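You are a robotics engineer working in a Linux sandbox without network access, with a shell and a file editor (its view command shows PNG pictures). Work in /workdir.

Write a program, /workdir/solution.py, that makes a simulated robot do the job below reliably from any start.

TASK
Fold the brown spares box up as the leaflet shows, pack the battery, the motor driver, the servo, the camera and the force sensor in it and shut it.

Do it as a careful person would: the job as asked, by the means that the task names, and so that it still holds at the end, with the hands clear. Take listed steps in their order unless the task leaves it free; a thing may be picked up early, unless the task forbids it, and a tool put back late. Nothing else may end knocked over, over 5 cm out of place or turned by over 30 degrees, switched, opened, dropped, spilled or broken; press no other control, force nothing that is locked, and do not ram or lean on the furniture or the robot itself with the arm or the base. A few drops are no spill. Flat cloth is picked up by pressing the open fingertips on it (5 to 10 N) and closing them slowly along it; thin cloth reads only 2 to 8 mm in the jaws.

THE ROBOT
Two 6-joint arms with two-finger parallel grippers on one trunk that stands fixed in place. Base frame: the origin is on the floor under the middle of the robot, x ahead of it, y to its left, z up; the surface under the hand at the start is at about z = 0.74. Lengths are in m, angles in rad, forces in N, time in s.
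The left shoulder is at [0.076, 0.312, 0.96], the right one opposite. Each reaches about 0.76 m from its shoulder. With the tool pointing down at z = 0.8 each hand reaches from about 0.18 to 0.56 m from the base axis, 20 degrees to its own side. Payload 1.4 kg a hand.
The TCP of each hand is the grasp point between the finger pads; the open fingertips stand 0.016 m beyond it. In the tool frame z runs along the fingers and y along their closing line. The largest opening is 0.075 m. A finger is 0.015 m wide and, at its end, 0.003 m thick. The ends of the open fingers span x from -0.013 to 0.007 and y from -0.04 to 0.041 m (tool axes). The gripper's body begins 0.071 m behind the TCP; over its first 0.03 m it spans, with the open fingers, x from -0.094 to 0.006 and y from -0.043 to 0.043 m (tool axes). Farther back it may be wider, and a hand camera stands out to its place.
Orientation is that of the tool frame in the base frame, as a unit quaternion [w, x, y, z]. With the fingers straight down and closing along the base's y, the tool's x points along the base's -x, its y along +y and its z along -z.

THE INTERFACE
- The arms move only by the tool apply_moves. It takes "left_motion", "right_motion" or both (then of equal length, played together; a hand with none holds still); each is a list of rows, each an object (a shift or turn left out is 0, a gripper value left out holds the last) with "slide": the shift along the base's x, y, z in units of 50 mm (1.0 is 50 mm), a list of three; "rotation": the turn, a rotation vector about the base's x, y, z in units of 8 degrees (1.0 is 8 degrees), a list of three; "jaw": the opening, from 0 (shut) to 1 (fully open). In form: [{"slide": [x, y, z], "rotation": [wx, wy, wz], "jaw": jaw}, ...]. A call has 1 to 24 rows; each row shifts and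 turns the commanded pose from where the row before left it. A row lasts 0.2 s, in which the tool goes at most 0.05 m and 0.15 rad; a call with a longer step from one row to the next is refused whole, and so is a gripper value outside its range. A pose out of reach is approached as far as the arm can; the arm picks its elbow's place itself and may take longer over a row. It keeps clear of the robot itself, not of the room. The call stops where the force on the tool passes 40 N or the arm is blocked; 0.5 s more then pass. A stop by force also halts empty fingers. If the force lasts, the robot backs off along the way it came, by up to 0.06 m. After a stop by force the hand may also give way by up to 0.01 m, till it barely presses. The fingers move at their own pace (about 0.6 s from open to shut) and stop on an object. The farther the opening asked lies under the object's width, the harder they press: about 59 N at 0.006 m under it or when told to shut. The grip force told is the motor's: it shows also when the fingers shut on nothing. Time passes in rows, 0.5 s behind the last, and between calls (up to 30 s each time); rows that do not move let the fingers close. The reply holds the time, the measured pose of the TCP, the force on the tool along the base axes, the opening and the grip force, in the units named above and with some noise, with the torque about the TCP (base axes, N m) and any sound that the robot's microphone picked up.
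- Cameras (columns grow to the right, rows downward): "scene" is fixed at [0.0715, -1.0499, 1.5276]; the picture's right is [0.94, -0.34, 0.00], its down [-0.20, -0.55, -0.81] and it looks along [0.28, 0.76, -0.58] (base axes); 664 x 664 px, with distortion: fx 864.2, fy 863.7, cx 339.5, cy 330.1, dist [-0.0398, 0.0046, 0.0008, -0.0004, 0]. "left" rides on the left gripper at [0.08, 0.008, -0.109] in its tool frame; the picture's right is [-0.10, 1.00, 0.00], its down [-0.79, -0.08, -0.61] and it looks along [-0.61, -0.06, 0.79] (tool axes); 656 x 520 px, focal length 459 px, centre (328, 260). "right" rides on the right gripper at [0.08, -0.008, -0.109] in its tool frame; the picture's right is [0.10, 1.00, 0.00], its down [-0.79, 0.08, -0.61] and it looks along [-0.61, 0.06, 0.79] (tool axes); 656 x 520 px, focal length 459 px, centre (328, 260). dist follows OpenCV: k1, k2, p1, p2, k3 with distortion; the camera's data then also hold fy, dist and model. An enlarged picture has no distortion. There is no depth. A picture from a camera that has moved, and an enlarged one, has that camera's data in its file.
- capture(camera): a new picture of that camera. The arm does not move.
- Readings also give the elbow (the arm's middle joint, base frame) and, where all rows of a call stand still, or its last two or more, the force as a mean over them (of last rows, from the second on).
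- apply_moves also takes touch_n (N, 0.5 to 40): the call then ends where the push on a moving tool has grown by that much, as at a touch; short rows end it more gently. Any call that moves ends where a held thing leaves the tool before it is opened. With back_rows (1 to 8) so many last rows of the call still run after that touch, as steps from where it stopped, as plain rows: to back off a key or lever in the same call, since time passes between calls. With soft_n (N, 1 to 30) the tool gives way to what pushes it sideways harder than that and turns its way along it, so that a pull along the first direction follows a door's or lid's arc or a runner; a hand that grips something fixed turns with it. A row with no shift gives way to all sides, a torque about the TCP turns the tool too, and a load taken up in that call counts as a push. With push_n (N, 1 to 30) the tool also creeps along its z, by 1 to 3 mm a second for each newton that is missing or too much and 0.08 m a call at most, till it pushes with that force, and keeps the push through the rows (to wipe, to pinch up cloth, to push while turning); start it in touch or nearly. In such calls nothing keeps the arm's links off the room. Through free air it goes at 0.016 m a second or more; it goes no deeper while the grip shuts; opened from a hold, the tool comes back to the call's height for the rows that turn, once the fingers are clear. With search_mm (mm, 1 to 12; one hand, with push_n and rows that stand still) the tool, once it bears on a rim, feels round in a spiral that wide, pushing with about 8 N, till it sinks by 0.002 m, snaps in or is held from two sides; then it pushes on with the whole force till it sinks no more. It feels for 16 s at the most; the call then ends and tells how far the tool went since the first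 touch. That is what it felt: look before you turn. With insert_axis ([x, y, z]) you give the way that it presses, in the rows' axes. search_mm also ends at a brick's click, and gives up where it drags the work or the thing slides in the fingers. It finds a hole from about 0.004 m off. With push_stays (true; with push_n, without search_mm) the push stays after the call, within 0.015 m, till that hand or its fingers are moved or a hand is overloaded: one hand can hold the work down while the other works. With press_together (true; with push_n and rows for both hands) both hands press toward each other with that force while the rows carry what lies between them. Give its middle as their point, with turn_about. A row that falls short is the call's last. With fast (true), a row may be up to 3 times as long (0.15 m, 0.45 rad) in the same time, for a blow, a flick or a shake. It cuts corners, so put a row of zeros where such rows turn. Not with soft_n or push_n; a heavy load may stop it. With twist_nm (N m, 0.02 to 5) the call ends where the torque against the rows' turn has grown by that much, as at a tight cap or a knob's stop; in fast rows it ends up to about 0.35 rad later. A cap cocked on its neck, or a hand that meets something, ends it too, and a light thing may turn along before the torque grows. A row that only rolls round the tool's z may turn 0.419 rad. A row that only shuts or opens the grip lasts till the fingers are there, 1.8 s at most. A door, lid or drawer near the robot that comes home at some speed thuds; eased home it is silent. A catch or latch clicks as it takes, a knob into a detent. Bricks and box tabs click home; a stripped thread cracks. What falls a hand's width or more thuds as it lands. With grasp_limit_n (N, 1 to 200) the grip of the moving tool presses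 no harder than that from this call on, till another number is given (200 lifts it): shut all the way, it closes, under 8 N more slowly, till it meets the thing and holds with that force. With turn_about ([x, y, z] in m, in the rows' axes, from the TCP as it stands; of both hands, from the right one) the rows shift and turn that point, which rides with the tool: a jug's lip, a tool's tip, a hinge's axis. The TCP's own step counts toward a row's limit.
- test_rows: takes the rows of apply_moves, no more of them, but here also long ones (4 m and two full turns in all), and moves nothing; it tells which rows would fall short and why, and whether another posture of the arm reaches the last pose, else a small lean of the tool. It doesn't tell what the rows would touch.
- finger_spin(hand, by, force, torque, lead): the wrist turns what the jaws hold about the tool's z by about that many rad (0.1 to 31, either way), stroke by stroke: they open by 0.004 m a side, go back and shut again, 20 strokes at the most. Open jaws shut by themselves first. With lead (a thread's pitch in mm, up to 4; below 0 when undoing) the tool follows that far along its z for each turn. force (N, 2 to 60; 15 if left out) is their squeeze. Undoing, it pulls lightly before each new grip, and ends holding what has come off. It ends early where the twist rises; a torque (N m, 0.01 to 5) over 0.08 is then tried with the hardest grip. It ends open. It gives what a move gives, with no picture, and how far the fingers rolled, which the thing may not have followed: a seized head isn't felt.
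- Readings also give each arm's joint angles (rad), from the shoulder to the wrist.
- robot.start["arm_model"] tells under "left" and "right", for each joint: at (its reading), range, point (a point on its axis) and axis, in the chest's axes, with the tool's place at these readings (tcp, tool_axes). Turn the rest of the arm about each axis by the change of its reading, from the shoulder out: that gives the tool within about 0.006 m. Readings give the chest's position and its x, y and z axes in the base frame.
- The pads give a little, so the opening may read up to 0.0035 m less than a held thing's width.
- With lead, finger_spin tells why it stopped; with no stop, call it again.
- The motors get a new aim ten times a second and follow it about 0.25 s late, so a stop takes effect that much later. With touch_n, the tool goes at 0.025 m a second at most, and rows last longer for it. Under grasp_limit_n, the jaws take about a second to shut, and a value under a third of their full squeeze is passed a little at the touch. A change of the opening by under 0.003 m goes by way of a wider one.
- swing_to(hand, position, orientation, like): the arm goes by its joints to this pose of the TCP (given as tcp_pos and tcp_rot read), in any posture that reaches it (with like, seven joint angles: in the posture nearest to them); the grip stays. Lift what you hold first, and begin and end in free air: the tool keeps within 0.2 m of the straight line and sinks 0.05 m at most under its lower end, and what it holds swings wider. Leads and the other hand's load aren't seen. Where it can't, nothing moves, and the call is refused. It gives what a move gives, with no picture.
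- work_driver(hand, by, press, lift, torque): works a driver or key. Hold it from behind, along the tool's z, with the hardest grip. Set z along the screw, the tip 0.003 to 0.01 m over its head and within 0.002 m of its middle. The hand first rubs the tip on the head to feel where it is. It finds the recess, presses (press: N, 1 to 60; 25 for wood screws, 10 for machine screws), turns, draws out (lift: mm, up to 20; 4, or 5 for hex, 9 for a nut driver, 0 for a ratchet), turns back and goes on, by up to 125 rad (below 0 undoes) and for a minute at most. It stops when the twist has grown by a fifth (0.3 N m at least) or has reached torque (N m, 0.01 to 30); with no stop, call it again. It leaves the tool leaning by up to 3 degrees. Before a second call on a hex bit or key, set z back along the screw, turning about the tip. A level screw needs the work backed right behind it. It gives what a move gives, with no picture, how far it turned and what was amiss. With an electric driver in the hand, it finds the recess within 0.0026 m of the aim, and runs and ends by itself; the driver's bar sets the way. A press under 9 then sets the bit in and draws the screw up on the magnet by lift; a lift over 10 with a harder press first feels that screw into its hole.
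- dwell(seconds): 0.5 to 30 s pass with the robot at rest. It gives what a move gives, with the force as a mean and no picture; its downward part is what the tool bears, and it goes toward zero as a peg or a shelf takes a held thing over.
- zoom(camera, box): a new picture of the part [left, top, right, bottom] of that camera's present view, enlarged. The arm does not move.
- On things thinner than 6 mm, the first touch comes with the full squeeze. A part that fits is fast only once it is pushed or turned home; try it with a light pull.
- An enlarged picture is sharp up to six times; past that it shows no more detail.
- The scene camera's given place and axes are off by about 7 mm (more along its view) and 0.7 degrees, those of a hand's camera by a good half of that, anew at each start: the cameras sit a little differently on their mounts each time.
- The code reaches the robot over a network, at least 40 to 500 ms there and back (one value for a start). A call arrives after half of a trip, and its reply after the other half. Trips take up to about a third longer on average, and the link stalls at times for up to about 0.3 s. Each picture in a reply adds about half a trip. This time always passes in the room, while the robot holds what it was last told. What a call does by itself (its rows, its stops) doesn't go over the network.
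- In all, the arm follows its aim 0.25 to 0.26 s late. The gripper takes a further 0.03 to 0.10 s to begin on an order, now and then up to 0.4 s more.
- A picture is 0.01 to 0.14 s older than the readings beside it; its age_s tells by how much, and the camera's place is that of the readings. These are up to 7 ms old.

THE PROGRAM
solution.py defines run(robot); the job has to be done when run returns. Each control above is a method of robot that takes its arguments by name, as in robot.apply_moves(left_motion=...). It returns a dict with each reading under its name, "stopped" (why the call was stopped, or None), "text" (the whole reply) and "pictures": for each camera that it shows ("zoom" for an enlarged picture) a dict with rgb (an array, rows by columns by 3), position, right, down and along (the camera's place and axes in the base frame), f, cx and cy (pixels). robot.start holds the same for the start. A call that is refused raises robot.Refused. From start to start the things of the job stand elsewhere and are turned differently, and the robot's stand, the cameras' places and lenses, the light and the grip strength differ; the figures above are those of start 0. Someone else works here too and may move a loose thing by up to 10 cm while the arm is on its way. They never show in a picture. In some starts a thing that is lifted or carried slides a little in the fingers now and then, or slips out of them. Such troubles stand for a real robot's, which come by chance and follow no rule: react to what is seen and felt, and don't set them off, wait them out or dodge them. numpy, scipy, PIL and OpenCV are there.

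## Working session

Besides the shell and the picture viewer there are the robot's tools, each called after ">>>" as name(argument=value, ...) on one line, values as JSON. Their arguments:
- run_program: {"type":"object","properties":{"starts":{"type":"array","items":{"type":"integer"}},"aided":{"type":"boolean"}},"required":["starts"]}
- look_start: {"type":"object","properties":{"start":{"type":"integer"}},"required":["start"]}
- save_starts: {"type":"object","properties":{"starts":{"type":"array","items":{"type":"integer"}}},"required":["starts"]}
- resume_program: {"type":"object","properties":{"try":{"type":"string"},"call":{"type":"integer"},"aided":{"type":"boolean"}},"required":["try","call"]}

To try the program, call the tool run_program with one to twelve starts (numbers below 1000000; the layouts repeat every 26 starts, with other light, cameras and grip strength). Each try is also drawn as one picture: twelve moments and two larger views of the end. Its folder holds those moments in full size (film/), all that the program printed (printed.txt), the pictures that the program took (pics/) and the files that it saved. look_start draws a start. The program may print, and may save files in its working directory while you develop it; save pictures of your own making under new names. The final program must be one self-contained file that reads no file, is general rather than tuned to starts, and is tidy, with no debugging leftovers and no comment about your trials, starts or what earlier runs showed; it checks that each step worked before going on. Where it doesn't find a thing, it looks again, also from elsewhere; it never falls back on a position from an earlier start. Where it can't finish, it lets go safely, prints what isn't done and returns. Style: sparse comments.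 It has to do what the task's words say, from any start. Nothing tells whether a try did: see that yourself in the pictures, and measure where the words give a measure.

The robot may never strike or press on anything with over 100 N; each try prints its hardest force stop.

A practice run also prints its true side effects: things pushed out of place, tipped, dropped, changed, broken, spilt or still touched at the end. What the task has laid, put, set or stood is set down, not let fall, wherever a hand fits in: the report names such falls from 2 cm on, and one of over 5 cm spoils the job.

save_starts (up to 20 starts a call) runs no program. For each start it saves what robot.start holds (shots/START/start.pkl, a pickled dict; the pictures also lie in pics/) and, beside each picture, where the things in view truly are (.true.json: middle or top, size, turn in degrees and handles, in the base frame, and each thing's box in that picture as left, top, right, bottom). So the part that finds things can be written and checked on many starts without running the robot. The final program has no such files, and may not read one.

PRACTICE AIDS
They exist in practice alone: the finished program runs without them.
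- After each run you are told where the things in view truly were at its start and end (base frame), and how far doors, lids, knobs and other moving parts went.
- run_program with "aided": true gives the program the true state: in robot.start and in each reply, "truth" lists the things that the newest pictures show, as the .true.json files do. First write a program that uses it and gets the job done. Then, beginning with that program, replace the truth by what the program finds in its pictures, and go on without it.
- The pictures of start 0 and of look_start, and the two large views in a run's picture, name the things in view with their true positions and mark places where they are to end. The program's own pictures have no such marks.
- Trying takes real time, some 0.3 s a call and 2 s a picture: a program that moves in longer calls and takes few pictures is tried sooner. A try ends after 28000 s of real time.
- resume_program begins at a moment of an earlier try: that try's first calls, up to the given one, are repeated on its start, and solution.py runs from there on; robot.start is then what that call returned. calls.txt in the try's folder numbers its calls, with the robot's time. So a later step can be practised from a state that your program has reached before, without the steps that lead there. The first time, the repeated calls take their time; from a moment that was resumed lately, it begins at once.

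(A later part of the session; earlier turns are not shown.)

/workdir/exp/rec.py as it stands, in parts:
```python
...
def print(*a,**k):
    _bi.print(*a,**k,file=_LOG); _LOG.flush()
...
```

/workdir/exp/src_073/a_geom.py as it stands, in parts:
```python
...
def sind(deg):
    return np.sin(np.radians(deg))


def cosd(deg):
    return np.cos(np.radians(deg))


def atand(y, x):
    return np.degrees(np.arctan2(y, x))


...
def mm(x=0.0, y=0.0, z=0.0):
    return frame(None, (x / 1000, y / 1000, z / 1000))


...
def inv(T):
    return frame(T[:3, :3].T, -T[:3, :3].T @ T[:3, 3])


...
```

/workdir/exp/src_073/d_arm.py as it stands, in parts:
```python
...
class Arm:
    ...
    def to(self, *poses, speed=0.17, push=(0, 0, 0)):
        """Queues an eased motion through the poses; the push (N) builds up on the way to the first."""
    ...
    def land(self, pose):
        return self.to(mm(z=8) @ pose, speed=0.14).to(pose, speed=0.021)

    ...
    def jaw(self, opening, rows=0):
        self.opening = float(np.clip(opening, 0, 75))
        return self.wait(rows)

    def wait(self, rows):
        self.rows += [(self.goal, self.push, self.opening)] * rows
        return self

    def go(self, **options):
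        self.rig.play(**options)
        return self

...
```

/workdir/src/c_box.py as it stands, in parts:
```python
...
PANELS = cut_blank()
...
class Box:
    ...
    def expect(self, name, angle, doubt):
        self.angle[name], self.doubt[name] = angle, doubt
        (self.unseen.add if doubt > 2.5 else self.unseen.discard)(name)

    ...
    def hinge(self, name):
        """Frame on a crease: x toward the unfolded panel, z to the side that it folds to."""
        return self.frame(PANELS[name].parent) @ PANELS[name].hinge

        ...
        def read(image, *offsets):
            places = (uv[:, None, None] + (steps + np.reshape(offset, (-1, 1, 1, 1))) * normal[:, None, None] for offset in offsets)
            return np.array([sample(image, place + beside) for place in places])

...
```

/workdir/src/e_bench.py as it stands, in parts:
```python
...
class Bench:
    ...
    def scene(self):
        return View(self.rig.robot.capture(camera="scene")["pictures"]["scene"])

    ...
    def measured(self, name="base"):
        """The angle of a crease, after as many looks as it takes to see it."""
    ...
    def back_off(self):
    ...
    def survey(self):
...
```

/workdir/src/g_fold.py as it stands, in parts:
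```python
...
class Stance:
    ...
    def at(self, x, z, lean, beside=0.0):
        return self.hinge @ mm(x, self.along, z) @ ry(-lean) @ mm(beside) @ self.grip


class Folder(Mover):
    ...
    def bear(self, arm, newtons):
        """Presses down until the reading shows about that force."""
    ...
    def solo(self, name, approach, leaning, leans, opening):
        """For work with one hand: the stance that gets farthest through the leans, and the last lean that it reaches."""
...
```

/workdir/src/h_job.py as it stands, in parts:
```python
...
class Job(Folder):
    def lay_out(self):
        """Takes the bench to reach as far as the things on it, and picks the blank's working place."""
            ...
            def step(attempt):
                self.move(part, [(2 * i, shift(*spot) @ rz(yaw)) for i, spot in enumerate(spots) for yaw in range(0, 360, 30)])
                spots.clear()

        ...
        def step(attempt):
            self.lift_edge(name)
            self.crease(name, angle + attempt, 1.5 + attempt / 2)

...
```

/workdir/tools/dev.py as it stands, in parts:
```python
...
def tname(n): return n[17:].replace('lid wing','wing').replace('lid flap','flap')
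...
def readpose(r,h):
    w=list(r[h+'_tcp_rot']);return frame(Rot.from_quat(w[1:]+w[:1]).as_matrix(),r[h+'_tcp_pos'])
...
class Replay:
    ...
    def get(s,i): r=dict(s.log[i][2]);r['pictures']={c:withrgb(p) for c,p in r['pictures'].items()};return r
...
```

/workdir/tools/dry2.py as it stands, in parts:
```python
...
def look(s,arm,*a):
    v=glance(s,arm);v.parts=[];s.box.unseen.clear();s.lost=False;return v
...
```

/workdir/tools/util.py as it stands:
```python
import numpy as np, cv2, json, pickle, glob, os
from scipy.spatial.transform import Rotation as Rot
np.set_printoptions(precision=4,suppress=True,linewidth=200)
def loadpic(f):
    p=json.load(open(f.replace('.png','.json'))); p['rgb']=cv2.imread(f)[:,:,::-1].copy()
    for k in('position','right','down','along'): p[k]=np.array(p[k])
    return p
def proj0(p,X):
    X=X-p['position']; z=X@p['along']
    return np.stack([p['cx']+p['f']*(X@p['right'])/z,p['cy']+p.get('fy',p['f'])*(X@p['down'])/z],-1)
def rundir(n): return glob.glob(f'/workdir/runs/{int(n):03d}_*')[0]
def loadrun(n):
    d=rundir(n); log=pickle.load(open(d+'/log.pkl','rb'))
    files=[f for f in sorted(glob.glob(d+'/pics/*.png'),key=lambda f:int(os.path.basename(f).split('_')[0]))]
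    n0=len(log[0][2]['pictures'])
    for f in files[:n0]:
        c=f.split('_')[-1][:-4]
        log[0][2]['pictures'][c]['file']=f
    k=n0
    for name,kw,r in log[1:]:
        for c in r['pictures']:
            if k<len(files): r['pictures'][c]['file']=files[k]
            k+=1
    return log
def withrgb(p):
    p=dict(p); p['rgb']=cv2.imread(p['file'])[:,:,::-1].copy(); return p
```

```bash
cd /workdir && W=170 ./sl 074_start10 258 350
```

```text
  #242 fit 353/402 box 371,31,-4.1 lbe=90~1(91)
#243 t516 r 1,-30,43 d 1,-2,-3 F -2,-1,-1 w74.8 | box 362,31,-4
solo inner wall right -14 0.84 38
#245 t521 r -14,-155,30 d -1,-1,-1 F 3,2,-2 w74.8 |
  #246 fit 85/89 box 372,31,-4.2
#248 t524 r -14,-155,2 d -0,-1,-2 F -1,1,14 w74.7 |
#249 t525 r -14,-155,2 d 0,-2,-2 F 0,1,21 w74.6 |
#250 t526 r -14,-155,2 d -1,-1,-2 F 0,-4,21 w65.8 | box 362,29,-4
#251 t528 r -14,-146,17 d -4,1,-1 F -7,-2,22 w37.0 | box 365,27,-4 iw=-1 rs=92
#252 t532 r -14,-155,37 d -0,-0,-1 F 4,2,-2 w74.9 | box 366,28,-4 rs=82
  #253 fit 86/93 box 376,28,-4.0 iw=-0~1(-1)
solo inner wall right -14 0.84 38
#254 t534 r -14,-155,30 d -0,-1,-1 F 2,2,-0 w74.9 |
  #255 fit 88/90 box 377,28,-4.1
#257 t537 r -14,-155,2 d 1,-1,-1 F 0,2,17 w74.6 |
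#258 t538 r -14,-155,2 d 0,0,-1 F 1,-3,14 w64.8 | box 366,27,-4
#259 t541 r -14,-146,17 d -3,0,2 F -0,2,17 w37.0 | box 368,25,-4 rs=92
#260 t544 r -14,-155,37 d 0,-0,0 F -0,0,-1 w75.1 | box 368,26,-4 rs=82
  #261 fit 87/91 box 379,26,-3.7 iw=0~1(-1)
solo inner wall right -14 0.84 38
#262 t547 r -14,-155,30 d -0,0,-0 F 2,3,-1 w75.1 |
  #263 fit 91/92 box 379,26,-3.7
#265 t549 r -14,-155,2 d 1,-1,-1 F 1,1,16 w75.0 |
#266 t550 r -14,-155,2 d 1,-1,-1 F 1,1,21 w74.9 |
#267 t552 r -14,-155,2 d 0,-0,-1 F 0,-3,21 w65.8 | box 368,24,-3
#268 t554 r -14,-146,17 d -3,1,1 F -3,2,21 w37.3 | box 370,21,-4 rs=92
#269 t557 r -14,-155,37 d -0,0,-0 F 2,3,-1 w75.0 | box 371,22,-3 wt=2 rs=82
  #270 fit 88/91 box 381,22,-3.6 iw=1~1(-1)
solo inner wall right -14 0.84 38
#271 t560 r -14,-155,30 d -1,-1,0 F 2,2,-1 w75.0 |
  #272 fit 92/94 box 382,22,-3.6
#274 t562 r -14,-155,2 d 1,-1,-1 F 3,3,16 w74.7 |
#275 t563 r -14,-155,2 d 1,-1,-1 F 0,1,20 w74.7 |
#276 t565 r -14,-155,2 d -0,0,-1 F 3,-0,21 w65.6 | box 371,21,-3
#277 t567 r -14,-146,17 d -3,1,1 F -2,4,21 w38.5 | box 373,19,-3 rs=92
#278 t570 r -14,-155,37 d 0,-0,0 F 2,1,-2 w75.0 | box 373,20,-3 rs=82
  #279 fit 89/90 box 383,20,-3.6 iw=1~1(-1)
solo inner wall right -14 0.84 38
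#280 t573 r -14,-155,30 d 0,-0,1 F 0,1,-1 w75.0 |
  #281 fit 87/92 box 384,20,-3.7
#283 t575 r -14,-155,2 d 2,-2,-1 F -1,1,15 w74.9 |
#284 t576 r -14,-155,2 d 1,-2,-1 F 0,2,20 w74.8 |
#285 t578 r -14,-155,2 d 0,-1,-1 F 0,-4,20 w64.8 | box 373,18,-3
#286 t580 r -14,-146,17 d -3,1,-0 F -4,0,21 w35.2 | box 375,16,-3 rs=92
#287 t583 r -14,-155,37 d 0,-0,-0 F 2,2,-2 w75.2 | box 377,17,-3 rs=82
  #288 fit 84/89 box 387,17,-3.4 iw=2~1(-1)
solo inner wall right -14 0.84 38
#289 t586 r -14,-155,30 d 1,-0,0 F 3,2,-1 w75.2 |
  #290 fit 76/85 box 389,17,-3.4
#292 t589 r -14,-155,2 d 2,-0,-0 F 3,3,18 w74.7 |
#293 t590 r -14,-155,2 d 0,1,-0 F 1,-3,16 w66.0 | box 376,15,-3
#294 t592 r -14,-146,17 d -2,0,3 F 0,3,18 w38.1 | box 379,13,-3 rs=92
#295 t596 r -14,-155,37 d 1,1,-0 F 2,3,-0 w75.3 | box 380,13,-3 rs=82
  #296 fit 84/89 box 390,13,-3.1 iw=2~1(-1)
solo inner wall right -14 0.84 38
#297 t598 r -14,-155,30 d 1,0,-0 F 2,2,-0 w75.3 |
  #298 fit 83/89 box 390,12,-3.0
#300 t601 r -14,-155,2 d 1,0,-1 F 4,3,18 w74.7 |
#301 t602 r -14,-155,2 d 0,1,-1 F 1,-3,13 w65.4 | box 380,11,-3
#302 t604 r -14,-146,17 d -3,0,0 F -2,1,18 w36.2 | box 382,10,-3 rs=92
#303 t608 r -14,-155,37 d 1,0,-1 F 2,2,-2 w75.1 | box 383,11,-3 rs=82
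  #304 fit 91/92 box 393,11,-2.8 iw=2~1(-1)
solo inner wall right -14 0.84 38
#305 t610 r -14,-155,30 d 1,1,1 F -1,-1,1 w75.1 |
  #306 fit 84/92 box 393,11,-2.9
#308 t613 r -14,-155,2 d 1,-0,-1 F 2,2,17 w74.9 |
#309 t614 r -14,-155,2 d -0,0,-1 F 4,-1,17 w64.5 | box 383,10,-3
#310 t616 r -14,-147,17 d -3,1,1 F -5,-3,16 w36.6 | box 385,8,-2 rs=92
#311 t620 r -14,-155,37 d 1,-1,-1 F 3,2,-1 w75.0 | box 386,9,-2 wt=3 rs=82
  #312 fit 86/89 box 395,9,-2.5 iw=2~1(-1)
solo inner wall right -14 0.84 38
#313 t622 r -14,-155,30 d -0,1,1 F 1,1,-1 w75.0 |
  #314 fit 83/92 box 396,9,-2.4
#316 t625 r -14,-155,2 d 1,-0,-0 F 4,3,16 w74.6 |
#317 t626 r -14,-155,2 d 1,-1,-1 F 3,2,22 w74.5 |
#318 t627 r -14,-155,2 d 0,-0,-1 F 4,-1,20 w65.1 | box 385,7,-2
#319 t629 r -14,-146,17 d -3,-0,1 F -6,-2,22 w38.3 | box 387,5,-2 rs=92
#320 t633 r -14,-155,37 d 1,1,0 F 4,2,-2 w74.9 | box 388,7,-2 rs=82
  #321 fit 87/89 box 398,7,-2.3 iw=3~1(-1)
Stopped, as the inner wall would not lift. Not done: fold the tray, fold the lid, pack the parts, shut the box.
```

```bash
cd /workdir && sed -n '/def bend/,/def fold_ear/p' exp/src_073/g_fold.py; ls exp; grep -ho "grasp_limit_n=[a-zA-Z0-9_]*" -r exp | sort | uniq -c; cat tools/pries.py | head -40; ls notes* *.md 2>/dev/null
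```

```text
    def bend(self, name):
        """Shuts the jaws on a pried panel so that it stands between them, and folds it over with the wrist."""
        box, width = self.box, PANELS[name].width

        def edge():
            return width * cosd(box.angle[name]) + 7 * (box.angle[name] > 35), width * sind(box.angle[name])

        def holding(angle, radius=width - 18):
            return radius * cosd(angle), radius * sind(angle), angle - 90

        x, z = edge()
        arm, stance, lean = self.solo(name, [(x + 5, z + 20, -8, -37), (x + 5, 0, -8, -22)], lambda lean: holding(90 + lean), range(5, 36, 5), 40)
        x, z = edge()
        depth = min(z, 18)
        over = [stance.at(*holding(90 + lean * share, width - depth)) for share in (0, 0.5, 1)]
        arm.jaw(45).to(stance.at(x + 5, z + 12, -8, -22)).land(stance.at(x + 5 - depth * sind(8), z - depth, -8, -22))
        arm.jaw(36).to(stance.at(x - depth * sind(8), z - depth, -8, -16), speed=0.12, push=(0, 0, -2))
        for slope, opening in ((35, 30), (48, 22), (60, 15), (72, 9), (84, 4)):
            if slope > box.angle[name]:
                arm.jaw(opening).step(stance.at(width * cosd(slope), width * sind(slope) - depth, 0, 1.5 - opening / 2)).wait(1)
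        box.expect(name, 55, 10)
        arm.jaw(0).to(*over, speed=0.06, push=(0, 0, -3)).wait(2).go()
        arm.to(over[0], stance.at(*holding(82, width - depth)), push=(0, 0, -3)).jaw(4, 1).jaw(8, 1).jaw(12, 1).jaw(75, 2)
        self.look(arm.to(self.within_reach(arm, stance.at(8, width + 35, 0))), 0.025, 6)

    def crease(self, name, angle, seconds):
        """Pins the blank with one finger, draws the other over the standing panel and leans on it with that one."""
        box, width = self.box, PANELS[name].width
        heel = min(4 - width, width * cosd(min(box.angle[name], 72)) - 70)
        most = atand((width - 10) * sind(135), (width - 10) * cosd(135) - heel)
        arm, stance, lean = self.solo(name, [(heel + 4, width + 16, 6, 37.5)], lambda lean: (heel, 1.5, lean, 37 - lean / 2),
                                      np.linspace(12, min(most, 36), 7), 70)

        def astride(opening, roll):
            arm.jaw(opening).step(stance.at(heel, 1.5, roll, opening / 2))

        self.bear(arm.to(stance.at(heel + 4, 20, 6, 37.5)).land(stance.at(heel, 1.5, 6, 37.5)), 20)
        box.expect(name, 0.56 * angle, 10)
        for ear in NAMES:
            if PANELS[ear].parent == name:
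                box.expect(ear, -8, 8)
        span, radius = -heel * sind([130, lean]) / sind(130 - lean)
        way = list(zip(np.linspace(70, span, 8), np.minimum(np.arange(12, 60, 5), lean)))
        for slope in np.linspace(130, angle, int((angle - 120) / 5))[1:]:
            x, z = radius * cosd(slope) - heel, radius * sind(slope)
            way.append((np.hypot(x, z), min(lean, atand(z, x))))
        for step in way:
            astride(*step)
        with contextlib.suppress(Stopped):
            arm.go()
            self.rig.rest(seconds)
        print('held', self.rig.robot.news(), heel, lean)
        arm.press(12)
        for step in (*way[:7:-1], *zip(np.minimum(np.linspace(span, 90, 6)[1:], 75), np.linspace(lean, 4, 5))):
            astride(*step)
        self.look(arm.to(stance.at(heel + 8, 15, 2, 37.5), self.within_reach(arm, stance.at(0, width + 35, 0))), 0.025, 6)

    def fold_ear(self, name, short, seconds):
arm1.py
base0.py
e1.py
e2.py
e3.py
e4.py
e5.py
e6.py
e7.py
e8.py
e9.py
f1.py
f2.py
f3.py
f4.py
f5.py
f6.py
f7.py
f8.py
f9.py
g1.py
h1.py
main.py
old_g_fold.txt
p1.py
rec.py
rest.py
s1.py
src_044
src_050
src_056
src_060
src_068
src_073
      2 grasp_limit_n=10
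      2 grasp_limit_n=12
     14 grasp_limit_n=15
     28 grasp_limit_n=200
      2 grasp_limit_n=PART_GRIP
      1 grasp_limit_n=bite
      1 grasp_limit_n=force
import re,glob,sys
for pat in sys.argv[1:]:
  for f in sorted(glob.glob(f'runs/{pat}*/log.txt')):
    L=[l.rstrip() for l in open(f,errors='ignore')]
    for i,l in enumerate(L):
        if l.startswith('solo') and l.endswith(' 38'):
            seg=[]
            for m in L[i+1:]:
                if m.startswith(('solo','hold')):break
                seg.append(m)
            mv=[m for m in seg if re.match(r'#\d+ t\d+ [lr] ',m)]
            g=lambda m:re.search(r'd (\S+) F (\S+) w(\S+).*\| box (\S+)(.*)',m).groups()
            k=next((j for j,m in enumerate(mv) if float(g(m)[2])<73),None)
            if k is None or k+1>=len(mv): print(f[5:-8],l,'?');continue
            a,b=g(mv[k]),g(mv[k+1]);c=g(mv[min(k+2,len(mv)-1)])
            st='STOP' if any('passed its' in m for m in seg) else ''
            print(f[5:8]+'_'+f[14:-8],''.join(w[0] for w in l.split()[1:-3]),*l.split()[-3:-1],'x',g(mv[0])[3].split(',')[0],'|',a[0],a[1],'|',b[0],b[1],b[2],b[4],st,'|',c[4][:14],c[3].split(',')[0])
```

```bash
cd /workdir && sed -n 1,75p src/c_box.py; ./py - <<'E'
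import pickle,numpy as np
L=pickle.load(open('runs/074_start2/log.pkl','rb'))
for i in (262,263,276,277,285,286,299,300,316,336):
    n,kw,d=L[i]
    print(i,n,{k:v for k,v in kw.items() if 'motion' not in k},d['left_grip_width'],d['left_grasp_force'],d['left_ft_force'],d['left_torque'])
print(L[286][2]['text'][:600])
E
```

```text
# The blank, in mm from the middle of its base, y toward the lid.

class Panel:
    def __init__(self, name, parent, hinge, facing, outline):
        self.name, self.parent = name, parent
        self.hinge = mm(*hinge) @ rz(facing)
        self.outline = np.array(outline, float)
        if cv2.contourArea(self.outline.astype(np.float32), oriented=True) < 0:
            self.outline = self.outline[::-1]
        self.width = ((self.outline - hinge) @ self.hinge[:2, 0]).max()


def symmetric(*half):
    return list(half) + [(-x, y) for x, y in half[::-1]]


def cut_blank():
    panels = [
        Panel("base", None, (0, 0), 0, symmetric((91.5, -86.5), (91.5, 86.5))),
        Panel("front wall", "base", (0, -86.5), -90, symmetric((93, -134.5), (93, -92), (91.5, -86.5))),
        Panel("wall top", "front wall", (0, -134.5), -90, symmetric((89, -141.4), (89, -134.5))),
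        Panel("inner wall", "wall top", (0, -141.4), -90,
              symmetric((33, -187.5), (35, -190.5), (67, -190.5), (68.5, -187.5), (86.3, -187.5), (89, -141.4))),
        Panel("back wall", "base", (0, 86.5), 90, symmetric((91.5, 86.5), (91.5, 134.5))),
        Panel("lid", "back wall", (0, 134.5), 90, symmetric((87.3, 134.5), (87.3, 297.7))),
        Panel("flap", "lid", (0, 297.7), 90, symmetric((82, 297.7), (70.5, 337.5))),
    ]
    for side, s in (("right", 1), ("left", -1)):
        for name, parent, (x, y), facing, outline in (
            ("side", "base", (91.5, 0), 90 - 90 * s, [(91.5, -83.3), (139.5, -83.3), (139.5, 83.3), (91.5, 83.3)]),
            ("front ear", f"{side} side", (116, -83.3), -90,
             [(95, -83.3), (95, -143.3), (128, -143.3), (137.6, -123.7), (137.6, -83.3)]),
            ("back ear", f"{side} side", (116, 83.3), 90,
             [(95, 83.3), (137.6, 83.3), (137.6, 119), (128, 138.5), (95, 138.5)]),
            ("wing", "lid", (87.3, 230), 90 - 90 * s,
             [(87.3, 141), (95, 142.3), (102, 147.5), (110, 157), (118, 168), (127, 185), (127, 275.5), (87.3, 291)]),
        ):
            panels.append(Panel(f"{side} {name}", parent, (s * x, y), facing, np.array(outline) * (s, 1)))
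    return {panel.name: panel for panel in panels}


PANELS = cut_blank()
PANELS["inner wall"].width -= 3
NAMES = list(PANELS)
SLOTS = [np.array([(x, -82.6), (x, -77.6), (x + 37, -77.6), (x + 37, -82.6)]) for x in (-69, 32)]
SHEET_CORNER, SHEET_SCALE = np.array([-150, -200]), 4


def draw_sheet():
    sheet = np.full((550 * SHEET_SCALE, 300 * SHEET_SCALE), 255, np.uint8)
    for number, outline in [*enumerate(panel.outline for panel in PANELS.values()), *((255, slot) for slot in SLOTS)]:
        corners = np.round(((outline - SHEET_CORNER) * SHEET_SCALE - 0.5) * 8).astype(np.int32)
        cv2.fillPoly(sheet, [corners], number, shift=3)
    return sheet


SHEET = draw_sheet()


def panel_at(flat):
    cell = np.clip((flat[..., :2] * 1000 - SHEET_CORNER) * SHEET_SCALE, 0, np.array(SHEET.shape[::-1]) - 1).astype(int)
    return SHEET[cell[..., 1], cell[..., 0]]


def trace_rims():
    rows = []
    for number, outline in [*enumerate(panel.outline for panel in PANELS.values()), *((0, slot) for slot in SLOTS)]:
        for a, b in zip(outline, np.roll(outline, -1, axis=0)):
            count = int(np.linalg.norm(b - a) / 4.5)
            dx, dy = unit(b - a)
            rows += [(number, *(a + (b - a) * (i + 0.5) / count) / 1000, 0, dy, -dx, 0) for i in range(count)]
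    rows = np.array(rows)
    return rows[:, 0].astype(int), rows[:, 1:4], rows[:, 4:]


262 apply_moves {'grasp_limit_n': 15} 0.0709 12.2 [4.0, 1.8, 20.2] [0.03, 0.7, -0.06]
263 apply_moves {} 0.0539 0.1 [-2.2, 1.7, 5.8] [-0.01, 0.03, -0.05]
276 apply_moves {'grasp_limit_n': 15} 0.0676 11.2 [5.3, 0.8, 20.1] [0.08, 0.65, -0.14]
277 apply_moves {} 0.0361 0.0 [-9.7, 2.2, 26.6] [0.14, 0.25, 0.08]
285 apply_moves {'grasp_limit_n': 15} 0.068 14.6 [4.3, 0.4, 20.0] [0.09, 0.6, -0.1]
286 apply_moves {} 0.0587 0.1 [-1.6, 1.2, 6.4] [0.04, 0.0, -0.08]
299 apply_moves {} 0.0222 39.9 [-2.8, 4.7, 25.6] [-0.24, 0.19, 0.09]
300 dwell {'seconds': 1.5} 0.0218 39.1 [-2.2, 3.3, 24.0] [-0.2, 0.27, 0.2]
316 apply_moves {} 0.0392 0.1 [-1.2, 0.0, 1.9] [-0.06, -0.04, 0.01]
336 apply_moves {} 0.0493 0.0 [2.0, -1.3, 10.7] [-0.01, 0.01, 0.03]
t: 647.4
left_tcp_pos: [0.4924, 0.2504, 0.7654]
left_tcp_rot: [0.194, -0.657, 0.699, -0.204]
left_ft_force: [-1.6, 1.2, 6.4]
left_torque: [0.04, 0.0, -0.08]
left_grip_width: 0.0587
left_grasp_force: 0.1
left_joint angles: [0.002, 0.593, 0.0, 2.21, -0.23, 1.541, 1.518]
left_elbow: [0.2269, 0.3009, 1.1767]
right_tcp_pos: [0.2714, 0.0301, 0.8917]
right_tcp_rot: [-0.023, 0.004, 1.0, -0.002]
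right_ft_force: [0.2, -1.2, 0.1]
right_torque: [0.01, 0.0, 0.01]
right_grip_width: 0.0747
right_grasp_force: 0.1
right_joint angles: [0.897, 0.632, 0.0, 1.353, 1.189, 1.538, 0.906]
right_elbow: [0.1696, -0.1637
```

```bash
cd /workdir && cat tools/dev.py | head -30; cat src/a_geom.py | sed -n 1,121p
```

```text
import sys; sys.path.insert(0,'/workdir/tools')
from util import *
exec(''.join(open(f).read() for f in sorted(glob.glob('/workdir/src/[a-z]_*.py'))))
def overlay(box,view,scale=1.0):
    im=cv2.resize(np.clip(view.rgb*np.where(view.free,1.15,0.7)[...,None],0,255).astype(np.uint8)[:,:,::-1],None,fx=scale,fy=scale).copy()
    o,p,uv,n,band,backed=box.edges(view)
    if len(o):
        c=box.contrast(view,uv,n,band,backed,2).max(1)
        for q,k,b in zip(uv,c,backed): cv2.circle(im,tuple(((q*scale-.5)*8).astype(int)),10,((0,255,0) if not b else (255,200,0)) if k>0.13 else (0,0,255),-1,cv2.LINE_AA,3)
    return im
def grid(ims,cols,f='/workdir/v/a.png'):
    ims=list(ims)
    while len(ims)%cols: ims.append(ims[0]*0)
    cv2.imwrite(f,np.vstack([np.hstack(ims[i:i+cols]) for i in range(0,len(ims),cols)]))
def tname(n): return n[17:].replace('lid wing','wing').replace('lid flap','flap')
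def shot(s):
    st=pickle.load(open(f'/workdir/shots/{s}/start.pkl','rb'));T={}
    for f in glob.glob(f'/workdir/shots/{s}/pics/*.true.json'):
        for t in json.load(open(f))['things']: T[t['name']]=t
    return st,T
def readpose(r,h):
    w=list(r[h+'_tcp_rot']);return frame(Rot.from_quat(w[1:]+w[:1]).as_matrix(),r[h+'_tcp_pos'])
def loaddir(d):
    log=pickle.load(open(d+'/log.pkl','rb'))
    files=sorted(glob.glob(d+'/pics/*.png'),key=lambda f:int(os.path.basename(f).split('_')[0]))
    k=len(log[0][2]['pictures'])
    for f in files[:k]: log[0][2]['pictures'][f.split('_')[-1][:-4]]['file']=f
    for name,kw,r in log[1:]:
        for c in r['pictures']:
            if k<len(files): r['pictures'][c]['file']=files[k]
"""Folds the brown spares box, packs the five parts in it and shuts it."""
import contextlib
import itertools
import re

import cv2
import numpy as np
from scipy.optimize import least_squares

TABLE = 0.74
CARD = 0.003
ROW = 0.2


class Failed(Exception):
    pass


# Frames: 4 x 4 matrices, angles in degrees, mm() takes millimetres.

def unit(v):
    v = np.asarray(v, float)
    return v / (np.linalg.norm(v, axis=-1, keepdims=True) + 1e-12)


def dot(a, b):
    return np.sum(a * b, axis=-1)


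def sind(deg):
    return np.sin(np.radians(deg))


def cosd(deg):
    return np.cos(np.radians(deg))


def atand(y, x):
    return np.degrees(np.arctan2(y, x))


def wrap(deg, period=360):
    return (deg + period / 2) % period - period / 2


def expm(w):
    return cv2.Rodrigues(np.array(w, float))[0]


def logm(R):
    v = np.array([R[2, 1] - R[1, 2], R[0, 2] - R[2, 0], R[1, 0] - R[0, 1]]) / 2
    s, c = np.linalg.norm(v), (np.trace(R) - 1) / 2
    if s < 1e-6:
        return v if c > 0 else cv2.Rodrigues(np.ascontiguousarray(R))[0].ravel()
    return v * np.arctan2(s, c) / s


def frame(R=None, p=(0, 0, 0)):
    T = np.eye(4)
    if R is not None:
        T[:3, :3] = R
    T[:3, 3] = p
    return T


def shift(x=0.0, y=0.0, z=0.0):
    return frame(None, (x, y, z))


def mm(x=0.0, y=0.0, z=0.0):
    return frame(None, (x / 1000, y / 1000, z / 1000))


def turn(axis, deg):
    c, s = cosd(deg), sind(deg)
    i, j = (axis + 1) % 3, (axis + 2) % 3
    T = np.eye(4)
    T[i, i], T[i, j], T[j, i], T[j, j] = c, -s, s, c
    return T


def rx(deg):
    return turn(0, deg)


def ry(deg):
    return turn(1, deg)


def rz(deg):
    return turn(2, deg)


def inv(T):
    return frame(T[:3, :3].T, -T[:3, :3].T @ T[:3, 3])


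def apply(T, points):
    return np.asarray(points, float) @ T[:3, :3].T + T[:3, 3]


def gap(A, B):
    return np.r_[B[:3, 3] - A[:3, 3], logm(B[:3, :3] @ A[:3, :3].T)]


def nudged(T, step):
    return frame(expm(step[3:]) @ T[:3, :3], T[:3, 3] + step[:3])


def blend(A, B, s):
    return nudged(A, s * gap(A, B))


def heading(T):
    return atand(T[1, 0], T[0, 0])


def on_table(x, y, yaw=0.0):
    return shift(x, y, TABLE) @ rz(yaw)
```

```bash
cd /workdir && cat > tools/pry2.py <<'E'
import sys; sys.path.insert(0,'tools')
from dev import *
import re
rows=[]
for pat in sys.argv[1:]:
  for d in sorted(glob.glob(f'runs/{pat}*')):
    L=pickle.load(open(d+'/log.pkl','rb')); txt=open(d+'/log.txt',errors='ignore').read().split('\n')
    names={};cur=None
    for l in txt:
        if l.startswith('solo'): cur=' '.join(l.split()[1:-4])
        m=re.match(r'#(\d+) ',l)
        if m: names[int(m[1])]=cur
    for i,(n,kw,r) in enumerate(L):
        if kw.get('grasp_limit_n')==15 and i+3<len(L):
            h='left' if 'left_motion' in kw else 'right'; name=names[i]
            P0=readpose(r,h);P1=readpose(L[i+1][2],h)
            out=P0[:3,1]*np.sign(P1[2,1]-P0[2,1])
            def cop(r):
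                P=readpose(r,h);F=np.array(r[h+'_ft_force']);T=np.array(r[h+'_torque'])+np.cross(-0.016*P[:3,2],F)
                return 1000*(T@np.cross(out,(0,0,1)))/max(F[2],5)
            ang=[t['now'] for k in (i+1,i+2,i+3) for t in L[k][2].get('truth',[]) if 'now' in t and tname(t['name'])==name]
            rows.append((ang[-1] if ang else -9,d[7]+'_'+d[14:],''.join(w[0] for w in name.split()),h[0],f"dir{atand(out[1],out[0]):.0f}",f"cop {cop(L[i-1][2]):.0f} {cop(r):.0f} F{r[h+'_ft_force'][2]:.0f} w{r[h+'_grip_width']*1e3:.0f} g{r[h+'_grasp_force']:.0f} | w{L[i+1][2][h+'_grip_width']*1e3:.0f} g{L[i+1][2][h+'_grasp_force']:.0f} max {ang[0] if ang else 0:.0f}",'STOP' if L[i+1][2]['stopped'] else ''))
for r in sorted(rows): print(f'{r[0]:.0f}',*r[1:])
E
./py tools/pry2.py 074
```

```text
-1 4_10 iw r dir-97 cop 36 -4 F21 w66 g11 | w38 g0 max -1 
-1 4_10 iw r dir-95 cop 38 -7 F20 w65 g11 | w38 g0 max -1 
-1 4_10 iw r dir-96 cop 42 -22 F16 w66 g10 | w38 g0 max -1 
-1 4_10 iw r dir-97 cop 34 -26 F21 w66 g11 | w37 g0 max -1 
-1 4_10 iw r dir-97 cop 35 -30 F20 w65 g16 | w35 g0 max -1 
-1 4_10 iw r dir-96 cop 40 -24 F17 w64 g14 | w37 g0 max -1 
-1 4_10 iw r dir-96 cop 42 -35 F13 w65 g12 | w36 g0 max -1 
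-1 4_10 iw r dir-97 cop 33 -37 F21 w66 g12 | w37 g0 max -1 
-1 4_10 iw r dir-97 cop 35 -34 F14 w65 g13 | w37 g0 max -1 
-0 4_5 iw l dir91 cop 35 -11 F21 w65 g13 | w42 g0 max -0 STOP
0 4_10 rs l dir-0 cop 45 -27 F17 w64 g9 | w39 g0 max 0 
0 4_3 ls l dir-177 cop -39 -82 F21 w70 g16 | w38 g0 max 0 
0 4_2 iw r dir-93 cop 42 -16 F20 w66 g13 | w43 g0 max 0 STOP
0 4_2 rw l dir-4 cop 48 -37 F20 w71 g12 | w54 g0 max 0 STOP
1 4_1 iw l dir-84 cop 34 -31 F21 w63 g14 | w40 g0 max 1 STOP
3 4_2 rw l dir-4 cop 46 -36 F20 w68 g11 | w36 g0 max 3 
3 4_5 rs l dir-177 cop 44 -13 F23 w64 g12 | w38 g0 max 3 
4 4_5 lw r dir5 cop 44 -18 F19 w63 g14 | w44 g0 max 4 STOP
4 4_8 ls l dir-174 cop 33 -13 F20 w62 g9 | w38 g0 max 4 
6 4_10 rs l dir-1 cop 44 -25 F19 w64 g15 | w38 g0 max 6 
6 4_5 iw l dir92 cop 37 -7 F24 w63 g7 | w48 g14 max 13 
7 4_1 rs l dir9 cop 44 -37 F22 w66 g16 | w39 g0 max 7 
8 4_1 iw l dir-84 cop 35 -24 F22 w63 g13 | w47 g4 max 15 
9 4_2 rs l dir-1 cop 38 -37 F17 w64 g10 | w40 g0 max 9 
13 4_2 ls l dir174 cop 36 -37 F24 w66 g15 | w43 g0 max 13 
15 4_5 ls l dir0 cop 43 -26 F15 w65 g13 | w41 g0 max 15 
16 4_1 ls l dir-170 cop 35 -19 F23 w65 g10 | w38 g0 max 16 
18 4_6 ls l dir-179 cop 38 4 F21 w59 g6 | w38 g0 max 18 
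18 4_10 ls r dir175 cop 35 -5 F23 w61 g8 | w39 g0 max 18 
18 4_3 ls l dir-177 cop -40 -37 F22 w67 g10 | w50 g2 max 47 
19 4_0 ls l dir-175 cop 39 -8 F22 w63 g11 | w38 g0 max 19 
20 4_9 ls l dir-174 cop 30 -5 F19 w63 g6 | w37 g0 max 20 
20 4_10 rs l dir-1 cop 43 -30 F18 w63 g13 | w46 g3 max 45 
20 4_8 ls l dir-174 cop 32 -32 F19 w62 g13 | w44 g14 max 44 
21 4_5 rs l dir-177 cop 44 -11 F22 w64 g14 | w47 g2 max 45 
24 4_1 rs l dir9 cop 35 -36 F19 w64 g14 | w44 g13 max 47 
25 4_11 ls l dir178 cop -39 -34 F22 w67 g11 | w47 g0 max 25 STOP
26 4_2 rs l dir-0 cop 36 -21 F16 w63 g10 | w44 g4 max 49 
30 4_5 lw r dir4 cop 41 -37 F20 w61 g11 | w36 g13 max 47 
31 4_2 rw l dir-4 cop 48 -32 F20 w68 g15 | w59 g0 max 31 STOP
32 4_5 rw r dir177 cop 39 -34 F22 w68 g13 | w45 g2 max 56 
```

```bash
cd /workdir && mkdir -p exp/src_074 && cp src/* exp/src_074/ && cat mk && cat > exp/q1.py <<'E'
WATCH=1
TMAX=270
def tell(b,arm,stance,name,tag):
    R=b.rig.robot;r=b.rig.readings;H=inv(stance.hinge);P=H@arm.pose;F=H[:3,:3]@arm.force
    T=H[:3,:3]@np.array(r[arm.name+'_torque'])+np.cross(-0.016*P[:3,2],F)
    roll=atand(P[0,2],-P[2,2]);hx=P[0,3]*1e3-arm.width/2*cosd(roll);hz=P[2,3]*1e3-arm.width/2*sind(roll)
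    bx=(H[:3,:3]@np.array(R.box['centre']))[0]*1e3 if R.box else 0
    if tag=='land': b.bx0=bx
    print(f"Q {tag} a={R.ang.get(name,0):.0f}{'' if name in R.fresh else '?'} r{roll:.1f} w{arm.width:.1f} g{r[arm.name+'_grasp_force']:.0f} F{F[0]:.0f},{F[2]:.0f} cop{-1e3*T[1]/max(F[2],4):.0f} heel{hx:.0f},{hz:.1f} box{bx-b.bx0:.0f}")
def trial(b,name,seat,force,press,split):
    width=PANELS[name].width;box=b.box
    arm,stance,lean=b.solo(name,[(width-32,28,-4)],lambda lean:(width-70,1.5,lean,36),range(2,39,4),75)
    print('Q ==',name,arm.name,'seat',seat,'force',force,'press',press,'split',split,'lean',lean)
    b.bear(arm.land(stance.at(width-32,0.5,-3.5)),press)
    tell(b,arm,stance,name,'land')
    heel=width-69.5
    for k in range(4):
        start=max(0,box.angle[name]);level=-3.5 if start<8 else 0
        span=width*cosd(start)-heel
        arm.jaw(span-18).to(stance.at(heel+(4 if k==0 else 0),1.5,level,span/2),push=arm.push,speed=0.05).wait(2).go(grasp_limit_n=seat if start<8 else force)
        tell(b,arm,stance,name,'bite')
        heel=(inv(stance.hinge)@arm.pose)[0,3]*1e3-arm.width/2;behind=arm.width-width*cosd(start)
        for i,roll in enumerate(np.r_[1,5,np.linspace(10,lean,6)]):
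            s=min(sind(start)+behind*sind(roll)/width,0.97);span=behind*cosd(roll)+width*np.sqrt(1-s*s)
            arm.push=0.75*press*stance.hinge[:3,:3]@(sind(roll/3),0,-cosd(roll/3))
            arm.jaw(min(arm.opening,span-10) if span-10<arm.opening-4 else arm.opening).step(stance.at(heel,1.5,roll,span/2))
            if split and i in (1,3,5): arm.go(grasp_limit_n=force);tell(b,arm,stance,name,'  ..')
        arm.go(grasp_limit_n=force);tell(b,arm,stance,name,'roll')
        top=lean+np.degrees(np.arcsin(s))
        if s>sind(55):
            end=behind*sind(130)/sind(130-lean);top=125
            arm.jaw(end-2).to(stance.at(heel,1.5,lean,end/2),push=arm.push,speed=0.02).wait(2).go(grasp_limit_n=max(force,9));tell(b,arm,stance,name,'over')
        box.expect(name,max(start,0.6*(top-14)),10)
        for o,roll in zip(np.minimum(np.linspace(arm.width,90,7)[1:],75),np.linspace(lean,0,7)[1:]):
            arm.push=0.75*press*stance.hinge[:3,:3]@(sind(roll/3),0,-cosd(roll/3))
            arm.jaw(o).step(stance.at(heel,1.5,roll,o/2))
        arm.go();pose=arm.goal;bias=arm.bias;bp=box.pose
        b.look(arm);arm.goal,arm.bias,box.pose=pose,bias,bp;b.scene()
        tell(b,arm,stance,name,f'rest seen {box.angle[name]:.0f}')
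        if name in b.rig.robot.fresh: box.angle[name]=b.rig.robot.ang[name]
        if box.angle[name]>55:break
    b.look(arm.to(stance.at(heel+37,50,0)).go(grasp_limit_n=200),0.02,5)
def run(robot):
    b=Job(robot);b.survey();b.lay_out()
    V=[(15,15,21),(25,6,16),(25,10,16),(10,6,11),(25,4,16)]
    k=int(abs(robot.start['left_tcp_pos'][0]+robot.start['right_ft_force'][0])*1e4)
    for name in ('left side','left wing','flap','inner wall','right wing','right side'):
        try:
            b.measured()
            if (b.box.hinge(name)@mm(PANELS[name].width))[0,3]<b.edge+0.02: continue
            trial(b,name,*V[k%5],k%2);k+=1
        except Stopped as e:
            print('Q STOPPED',str(e)[:80]);b.back_off();k+=1
        except Failed as e: print('Q FAIL',e)
E
./mk q1
```

```text
#!/bin/bash
# mk NAME [RUNDIRPREFIX:CALL ...]
cat src/[a-y]_*.py exp/$1.py exp/rec.py > solution.py
shift
[ -n "$1" ] && python3 - "$@" <<'P' >> solution.py
import pickle,glob,base64,sys
out=[]
for a in sys.argv[1:]:
    r,c=a.split(':');c=int(c);d=glob.glob(f'runs/{r}')[0]
    S=pickle.load(open(d+'/states.pkl','rb'));L=pickle.load(open(d+'/log.pkl','rb'))
    out.append((a,c,base64.b64encode(S[c])))
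print('_SAVED=',out)
P
python3 -m py_compile solution.py
```

>>> run_program(starts=[0,4,5,6,7,8,9,10,11,12], aided=true)

```text
start 0: the program ran to its end; ended at 271 s after 178 calls; force stops 0; side effects: spares right side is still touched; picture: runs/075_start0/film.png
truly, at the start (base frame, m): brown spares box middle [0.412, -0.065, 0.741], turned 19.0 degrees; battery middle [0.443, 0.382, 0.749], turned -148.0 degrees; brown spares box inside top [0.411, -0.064, 0.743], turned 19.0 degrees; motor driver middle [0.536, 0.402, 0.749], turned 115.0 degrees; servo middle [0.472, -0.353, 0.75], turned 67.0 degrees; camera middle [0.286, -0.376, 0.75], turned 87.0 degrees; force sensor middle [0.426, 0.291, 0.749], turned -47.0 degrees; brown spares box left side middle [0.302, -0.102, 0.741], turned to 0.0 degrees (shut 90.0, open 0.0); brown spares box left front ear middle [0.338, -0.209, 0.741], turned to -0.0 degrees (shut 90.0, open 0.0); brown spares box left back ear middle [0.267, 0.002, 0.741], turned to 0.0 degrees (shut 90.0, open 0.0); brown spares box front wall middle [0.447, -0.17, 0.741], turned to -0.0 degrees (shut 90.0, open 0.0); brown spares box back wall middle [0.376, 0.04, 0.741], turned to -0.0 degrees (shut 90.0, open 0.0); brown spares box wall top middle [0.456, -0.196, 0.741], turned to -0.0 degrees (shut 90.0, open 0.0); brown spares box inner wall middle [0.464, -0.222, 0.741], turned to 0.0 degrees (shut 90.0, open 0.0); brown spares box right side middle [0.521, -0.028, 0.741], turned to 0.0 degrees (shut 90.0, open 0.0); brown spares box left lid wing middle [0.242, 0.109, 0.741], turned to 0.0 degrees (shut 90.0, open 0.0)
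truly, at the end (base frame, m): brown spares box middle [0.396, -0.078, 0.741], turned 20.0 degrees; brown spares box inside top [0.395, -0.076, 0.743], turned 20.0 degrees; motor driver middle [0.536, 0.402, 0.749], turned 115.0 degrees; servo middle [0.472, -0.353, 0.75], turned 67.0 degrees; camera middle [0.286, -0.376, 0.75], turned 87.0 degrees; force sensor middle [0.426, 0.291, 0.749], turned -47.0 degrees; brown spares box right side middle [0.504, -0.038, 0.741], turned to -0.0 degrees (shut 90.0, open 0.0); brown spares box right front ear middle [0.543, -0.144, 0.742], turned to 0.5 degrees (shut 90.0, open 0.0); brown spares box right back ear middle [0.466, 0.065, 0.742], turned to 0.6 degrees (shut 90.0, open 0.0); brown spares box front wall middle [0.434, -0.182, 0.742], turned to 0.2 degrees (shut 90.0, open 0.0); brown spares box back wall middle [0.357, 0.026, 0.742], turned to 0.0 degrees (shut 90.0, open 0.0); brown spares box wall top middle [0.443, -0.208, 0.742], turned to -0.9 degrees (shut 90.0, open 0.0); brown spares box inner wall middle [0.452, -0.232, 0.747], turned to 13.4 degrees (shut 90.0, open 0.0); brown spares box right lid wing middle [0.416, 0.163, 0.752], turned to 33.8 degrees (shut 90.0, open 0.0); brown spares box left side middle [0.288, -0.118, 0.749], turned to 18.4 degrees (shut 90.0, open 0.0); spares box leaflet middle [0.74, 0.047, 0.873], turned -75.0 degrees
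truly, parts that move: brown spares box left side turns from 90 (shut) to 0 (open) degrees: 0 at the start, 0 to 51.9 on the way, 18.4 at the end; brown spares box left front ear turns from 90 (shut) to 0 (open) degrees: -0 at the start, -0.1 to -0 on the way, -0.1 at the end; brown spares box left back ear turns from 90 (shut) to 0 (open) degrees: 0 at the start, 0 to 0.1 on the way, 0.1 at the end; brown spares box front wall turns from 90 (shut) to 0 (open) degrees: -0 at the start, -0.4 to 0.5 on the way, 0.2 at the end; brown spares box back wall turns from 90 (shut) to 0 (open) degrees: -0 at the start, -0.2 to 0.2 on the way, 0 at the end; brown spares box wall top turns from 90 (shut) to 0 (open) degrees: -0 at the start, -1.2 to 6.1 on the way, -0.9 at the end; brown spares box inner wall turns from 90 (shut) to 0 (open) degrees: 0 at the start, -0.1 to 38.8 on the way, 13.4 at the end; brown spares box right side turns from 90 (shut) to 0 (open) degrees: 0 at the start, 0 to 8.5 on the way, -0 at the end

start 4: the program ran to its end; ended at 271 s after 160 calls; force stops 0; side effects: spares lid is still touched; spares right dust is still touched; picture: runs/075_start4/film.png
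truly, at the start (base frame, m): brown spares box middle [0.374, -0.024, 0.741], turned 1.0 degrees; battery middle [0.25, 0.385, 0.749], turned -69.0 degrees; brown spares box inside top [0.374, -0.022, 0.743], turned 1.0 degrees; motor driver middle [0.376, 0.496, 0.749], turned 169.0 degrees; servo middle [0.215, -0.185, 0.75], turned 145.0 degrees; camera middle [0.387, -0.269, 0.75], turned -10.0 degrees; force sensor middle [0.597, 0.242, 0.749], turned -163.0 degrees; brown spares box lid flap middle [0.366, 0.294, 0.741], turned to 0.0 degrees (shut 90.0, open 0.0); brown spares box lid middle [0.368, 0.193, 0.741], turned to 0.0 degrees (shut 90.0, open 0.0); brown spares box front wall middle [0.377, -0.134, 0.741], turned to -0.0 degrees (shut 90.0, open 0.0); brown spares box left front ear middle [0.261, -0.139, 0.741], turned to -0.0 degrees (shut 90.0, open 0.0); brown spares box left side middle [0.258, -0.027, 0.741], turned to 0.0 degrees (shut 90.0, open 0.0); brown spares box wall top middle [0.377, -0.162, 0.741], turned to -0.0 degrees (shut 90.0, open 0.0); brown spares box inner wall middle [0.378, -0.189, 0.741], turned to 0.0 degrees (shut 90.0, open 0.0); brown spares box right lid wing middle [0.474, 0.198, 0.741], turned to 0.0 degrees (shut 90.0, open 0.0); brown spares box left lid wing middle [0.263, 0.193, 0.741], turned to 0.0 degrees (shut 90.0, open 0.0)
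truly, at the end (base frame, m): brown spares box middle [0.354, -0.022, 0.742], turned 3.0 degrees; battery middle [0.25, 0.385, 0.749], turned -69.0 degrees; brown spares box inside top [0.354, -0.02, 0.743], turned 3.0 degrees; motor driver middle [0.376, 0.496, 0.749], turned 169.0 degrees; servo middle [0.215, -0.185, 0.75], turned 145.0 degrees; camera middle [0.387, -0.269, 0.75], turned -10.0 degrees; force sensor middle [0.597, 0.242, 0.749], turned -163.0 degrees; brown spares box right lid wing middle [0.445, 0.204, 0.748], turned to 20.2 degrees (shut 90.0, open 0.0); brown spares box inner wall middle [0.364, -0.186, 0.745], turned to 11.0 degrees (shut 90.0, open 0.0); brown spares box wall top middle [0.362, -0.16, 0.742], turned to -1.2 degrees (shut 90.0, open 0.0); brown spares box front wall middle [0.361, -0.132, 0.742], turned to -0.4 degrees (shut 90.0, open 0.0); brown spares box lid middle [0.341, 0.194, 0.741], turned to 0.1 degrees (shut 90.0, open 0.0); brown spares box right back ear middle [0.463, 0.095, 0.742], turned to 0.2 degrees (shut 90.0, open 0.0); brown spares box lid flap middle [0.335, 0.295, 0.742], turned to 0.3 degrees (shut 90.0, open 0.0); brown spares box left front ear middle [0.246, -0.141, 0.742], turned to 0.0 degrees (shut 90.0, open 0.0); brown spares box right front ear middle [0.476, -0.127, 0.742], turned to 0.2 degrees (shut 90.0, open 0.0)
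truly, parts that move: brown spares box lid flap turns from 90 (shut) to 0 (open) degrees: 0 at the start, 0 to 10.5 on the way, 0.3 at the end; brown spares box lid turns from 90 (shut) to 0 (open) degrees: 0 at the start, -0.1 to 0.1 on the way, 0.1 at the end; brown spares box front wall turns from 90 (shut) to 0 (open) degrees: -0 at the start, -0.7 to 0.1 on the way, -0.4 at the end; brown spares box left front ear turns from 90 (shut) to 0 (open) degrees: -0 at the start, -0 to -0 on the way, 0 at the end; brown spares box left side turns from 90 (shut) to 0 (open) degrees: 0 at the start, 0 to 1.2 on the way, 0 at the end; brown spares box wall top turns from 90 (shut) to 0 (open) degrees: -0 at the start, -1.6 to 5.6 on the way, -1.2 at the end; brown spares box inner wall turns from 90 (shut) to 0 (open) degrees: 0 at the start, -0.4 to 38 on the way, 11 at the end; brown spares box right lid wing turns from 90 (shut) to 0 (open) degrees: 0 at the start, 0 to 33.9 on the way, 20.2 at the end

start 5: the program ran to its end; ended at 275 s after 148 calls; force stops 0; side effects: none; picture: runs/075_start5/film.png
truly, at the start (base frame, m): brown spares box middle [0.417, 0.04, 0.741], turned -167.0 degrees; battery middle [0.638, 0.213, 0.749], turned -47.0 degrees; brown spares box inside top [0.417, 0.038, 0.743], turned -167.0 degrees; motor driver middle [0.53, 0.43, 0.749], turned 95.0 degrees; servo middle [0.284, -0.336, 0.75], turned 121.0 degrees; camera middle [0.278, -0.207, 0.75], turned 38.0 degrees; force sensor middle [0.37, 0.374, 0.749], turned -64.0 degrees; brown spares box right side middle [0.304, 0.014, 0.741], turned to 0.0 degrees (shut 90.0, open 0.0); brown spares box right back ear middle [0.328, -0.093, 0.741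], turned to 0.0 degrees (shut 90.0, open 0.0); brown spares box right front ear middle [0.279, 0.124, 0.741], turned to -0.0 degrees (shut 90.0, open 0.0); brown spares box back wall middle [0.441, -0.068, 0.741], turned to -0.0 degrees (shut 90.0, open 0.0); brown spares box right lid wing middle [0.362, -0.197, 0.741], turned to 0.0 degrees (shut 90.0, open 0.0); brown spares box lid middle [0.465, -0.171, 0.741], turned to 0.0 degrees (shut 90.0, open 0.0); brown spares box front wall middle [0.392, 0.148, 0.741], turned to -0.0 degrees (shut 90.0, open 0.0); brown spares box wall top middle [0.386, 0.175, 0.741], turned to -0.0 degrees (shut 90.0, open 0.0); brown spares box inner wall middle [0.38, 0.201, 0.741], turned to 0.0 degrees (shut 90.0, open 0.0)
truly, at the end (base frame, m): brown spares box middle [0.404, 0.043, 0.742], turned -168.0 degrees; battery middle [0.638, 0.213, 0.749], turned -47.0 degrees; brown spares box inside top [0.404, 0.041, 0.743], turned -168.0 degrees; motor driver middle [0.53, 0.43, 0.749], turned 95.0 degrees; servo middle [0.284, -0.336, 0.75], turned 121.0 degrees; camera middle [0.299, -0.192, 0.75], turned 24.0 degrees; brown spares box right side middle [0.291, 0.018, 0.742], turned to 1.4 degrees (shut 90.0, open 0.0); brown spares box right front ear middle [0.267, 0.128, 0.743], turned to 0.1 degrees (shut 90.0, open 0.0); brown spares box right back ear middle [0.315, -0.09, 0.742], turned to 0.2 degrees (shut 90.0, open 0.0); brown spares box front wall middle [0.38, 0.151, 0.742], turned to -0.4 degrees (shut 90.0, open 0.0); brown spares box back wall middle [0.428, -0.065, 0.742], turned to -0.1 degrees (shut 90.0, open 0.0); brown spares box wall top middle [0.375, 0.178, 0.742], turned to -0.5 degrees (shut 90.0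, open 0.0); brown spares box inner wall middle [0.369, 0.204, 0.742], turned to 3.0 degrees (shut 90.0, open 0.0); brown spares box right lid wing middle [0.348, -0.194, 0.744], turned to 9.1 degrees (shut 90.0, open 0.0); brown spares box lid middle [0.45, -0.169, 0.741], turned to 0.2 degrees (shut 90.0, open 0.0); brown spares box left back ear middle [0.54, -0.04, 0.743], turned to 0.7 degrees (shut 90.0, open 0.0)
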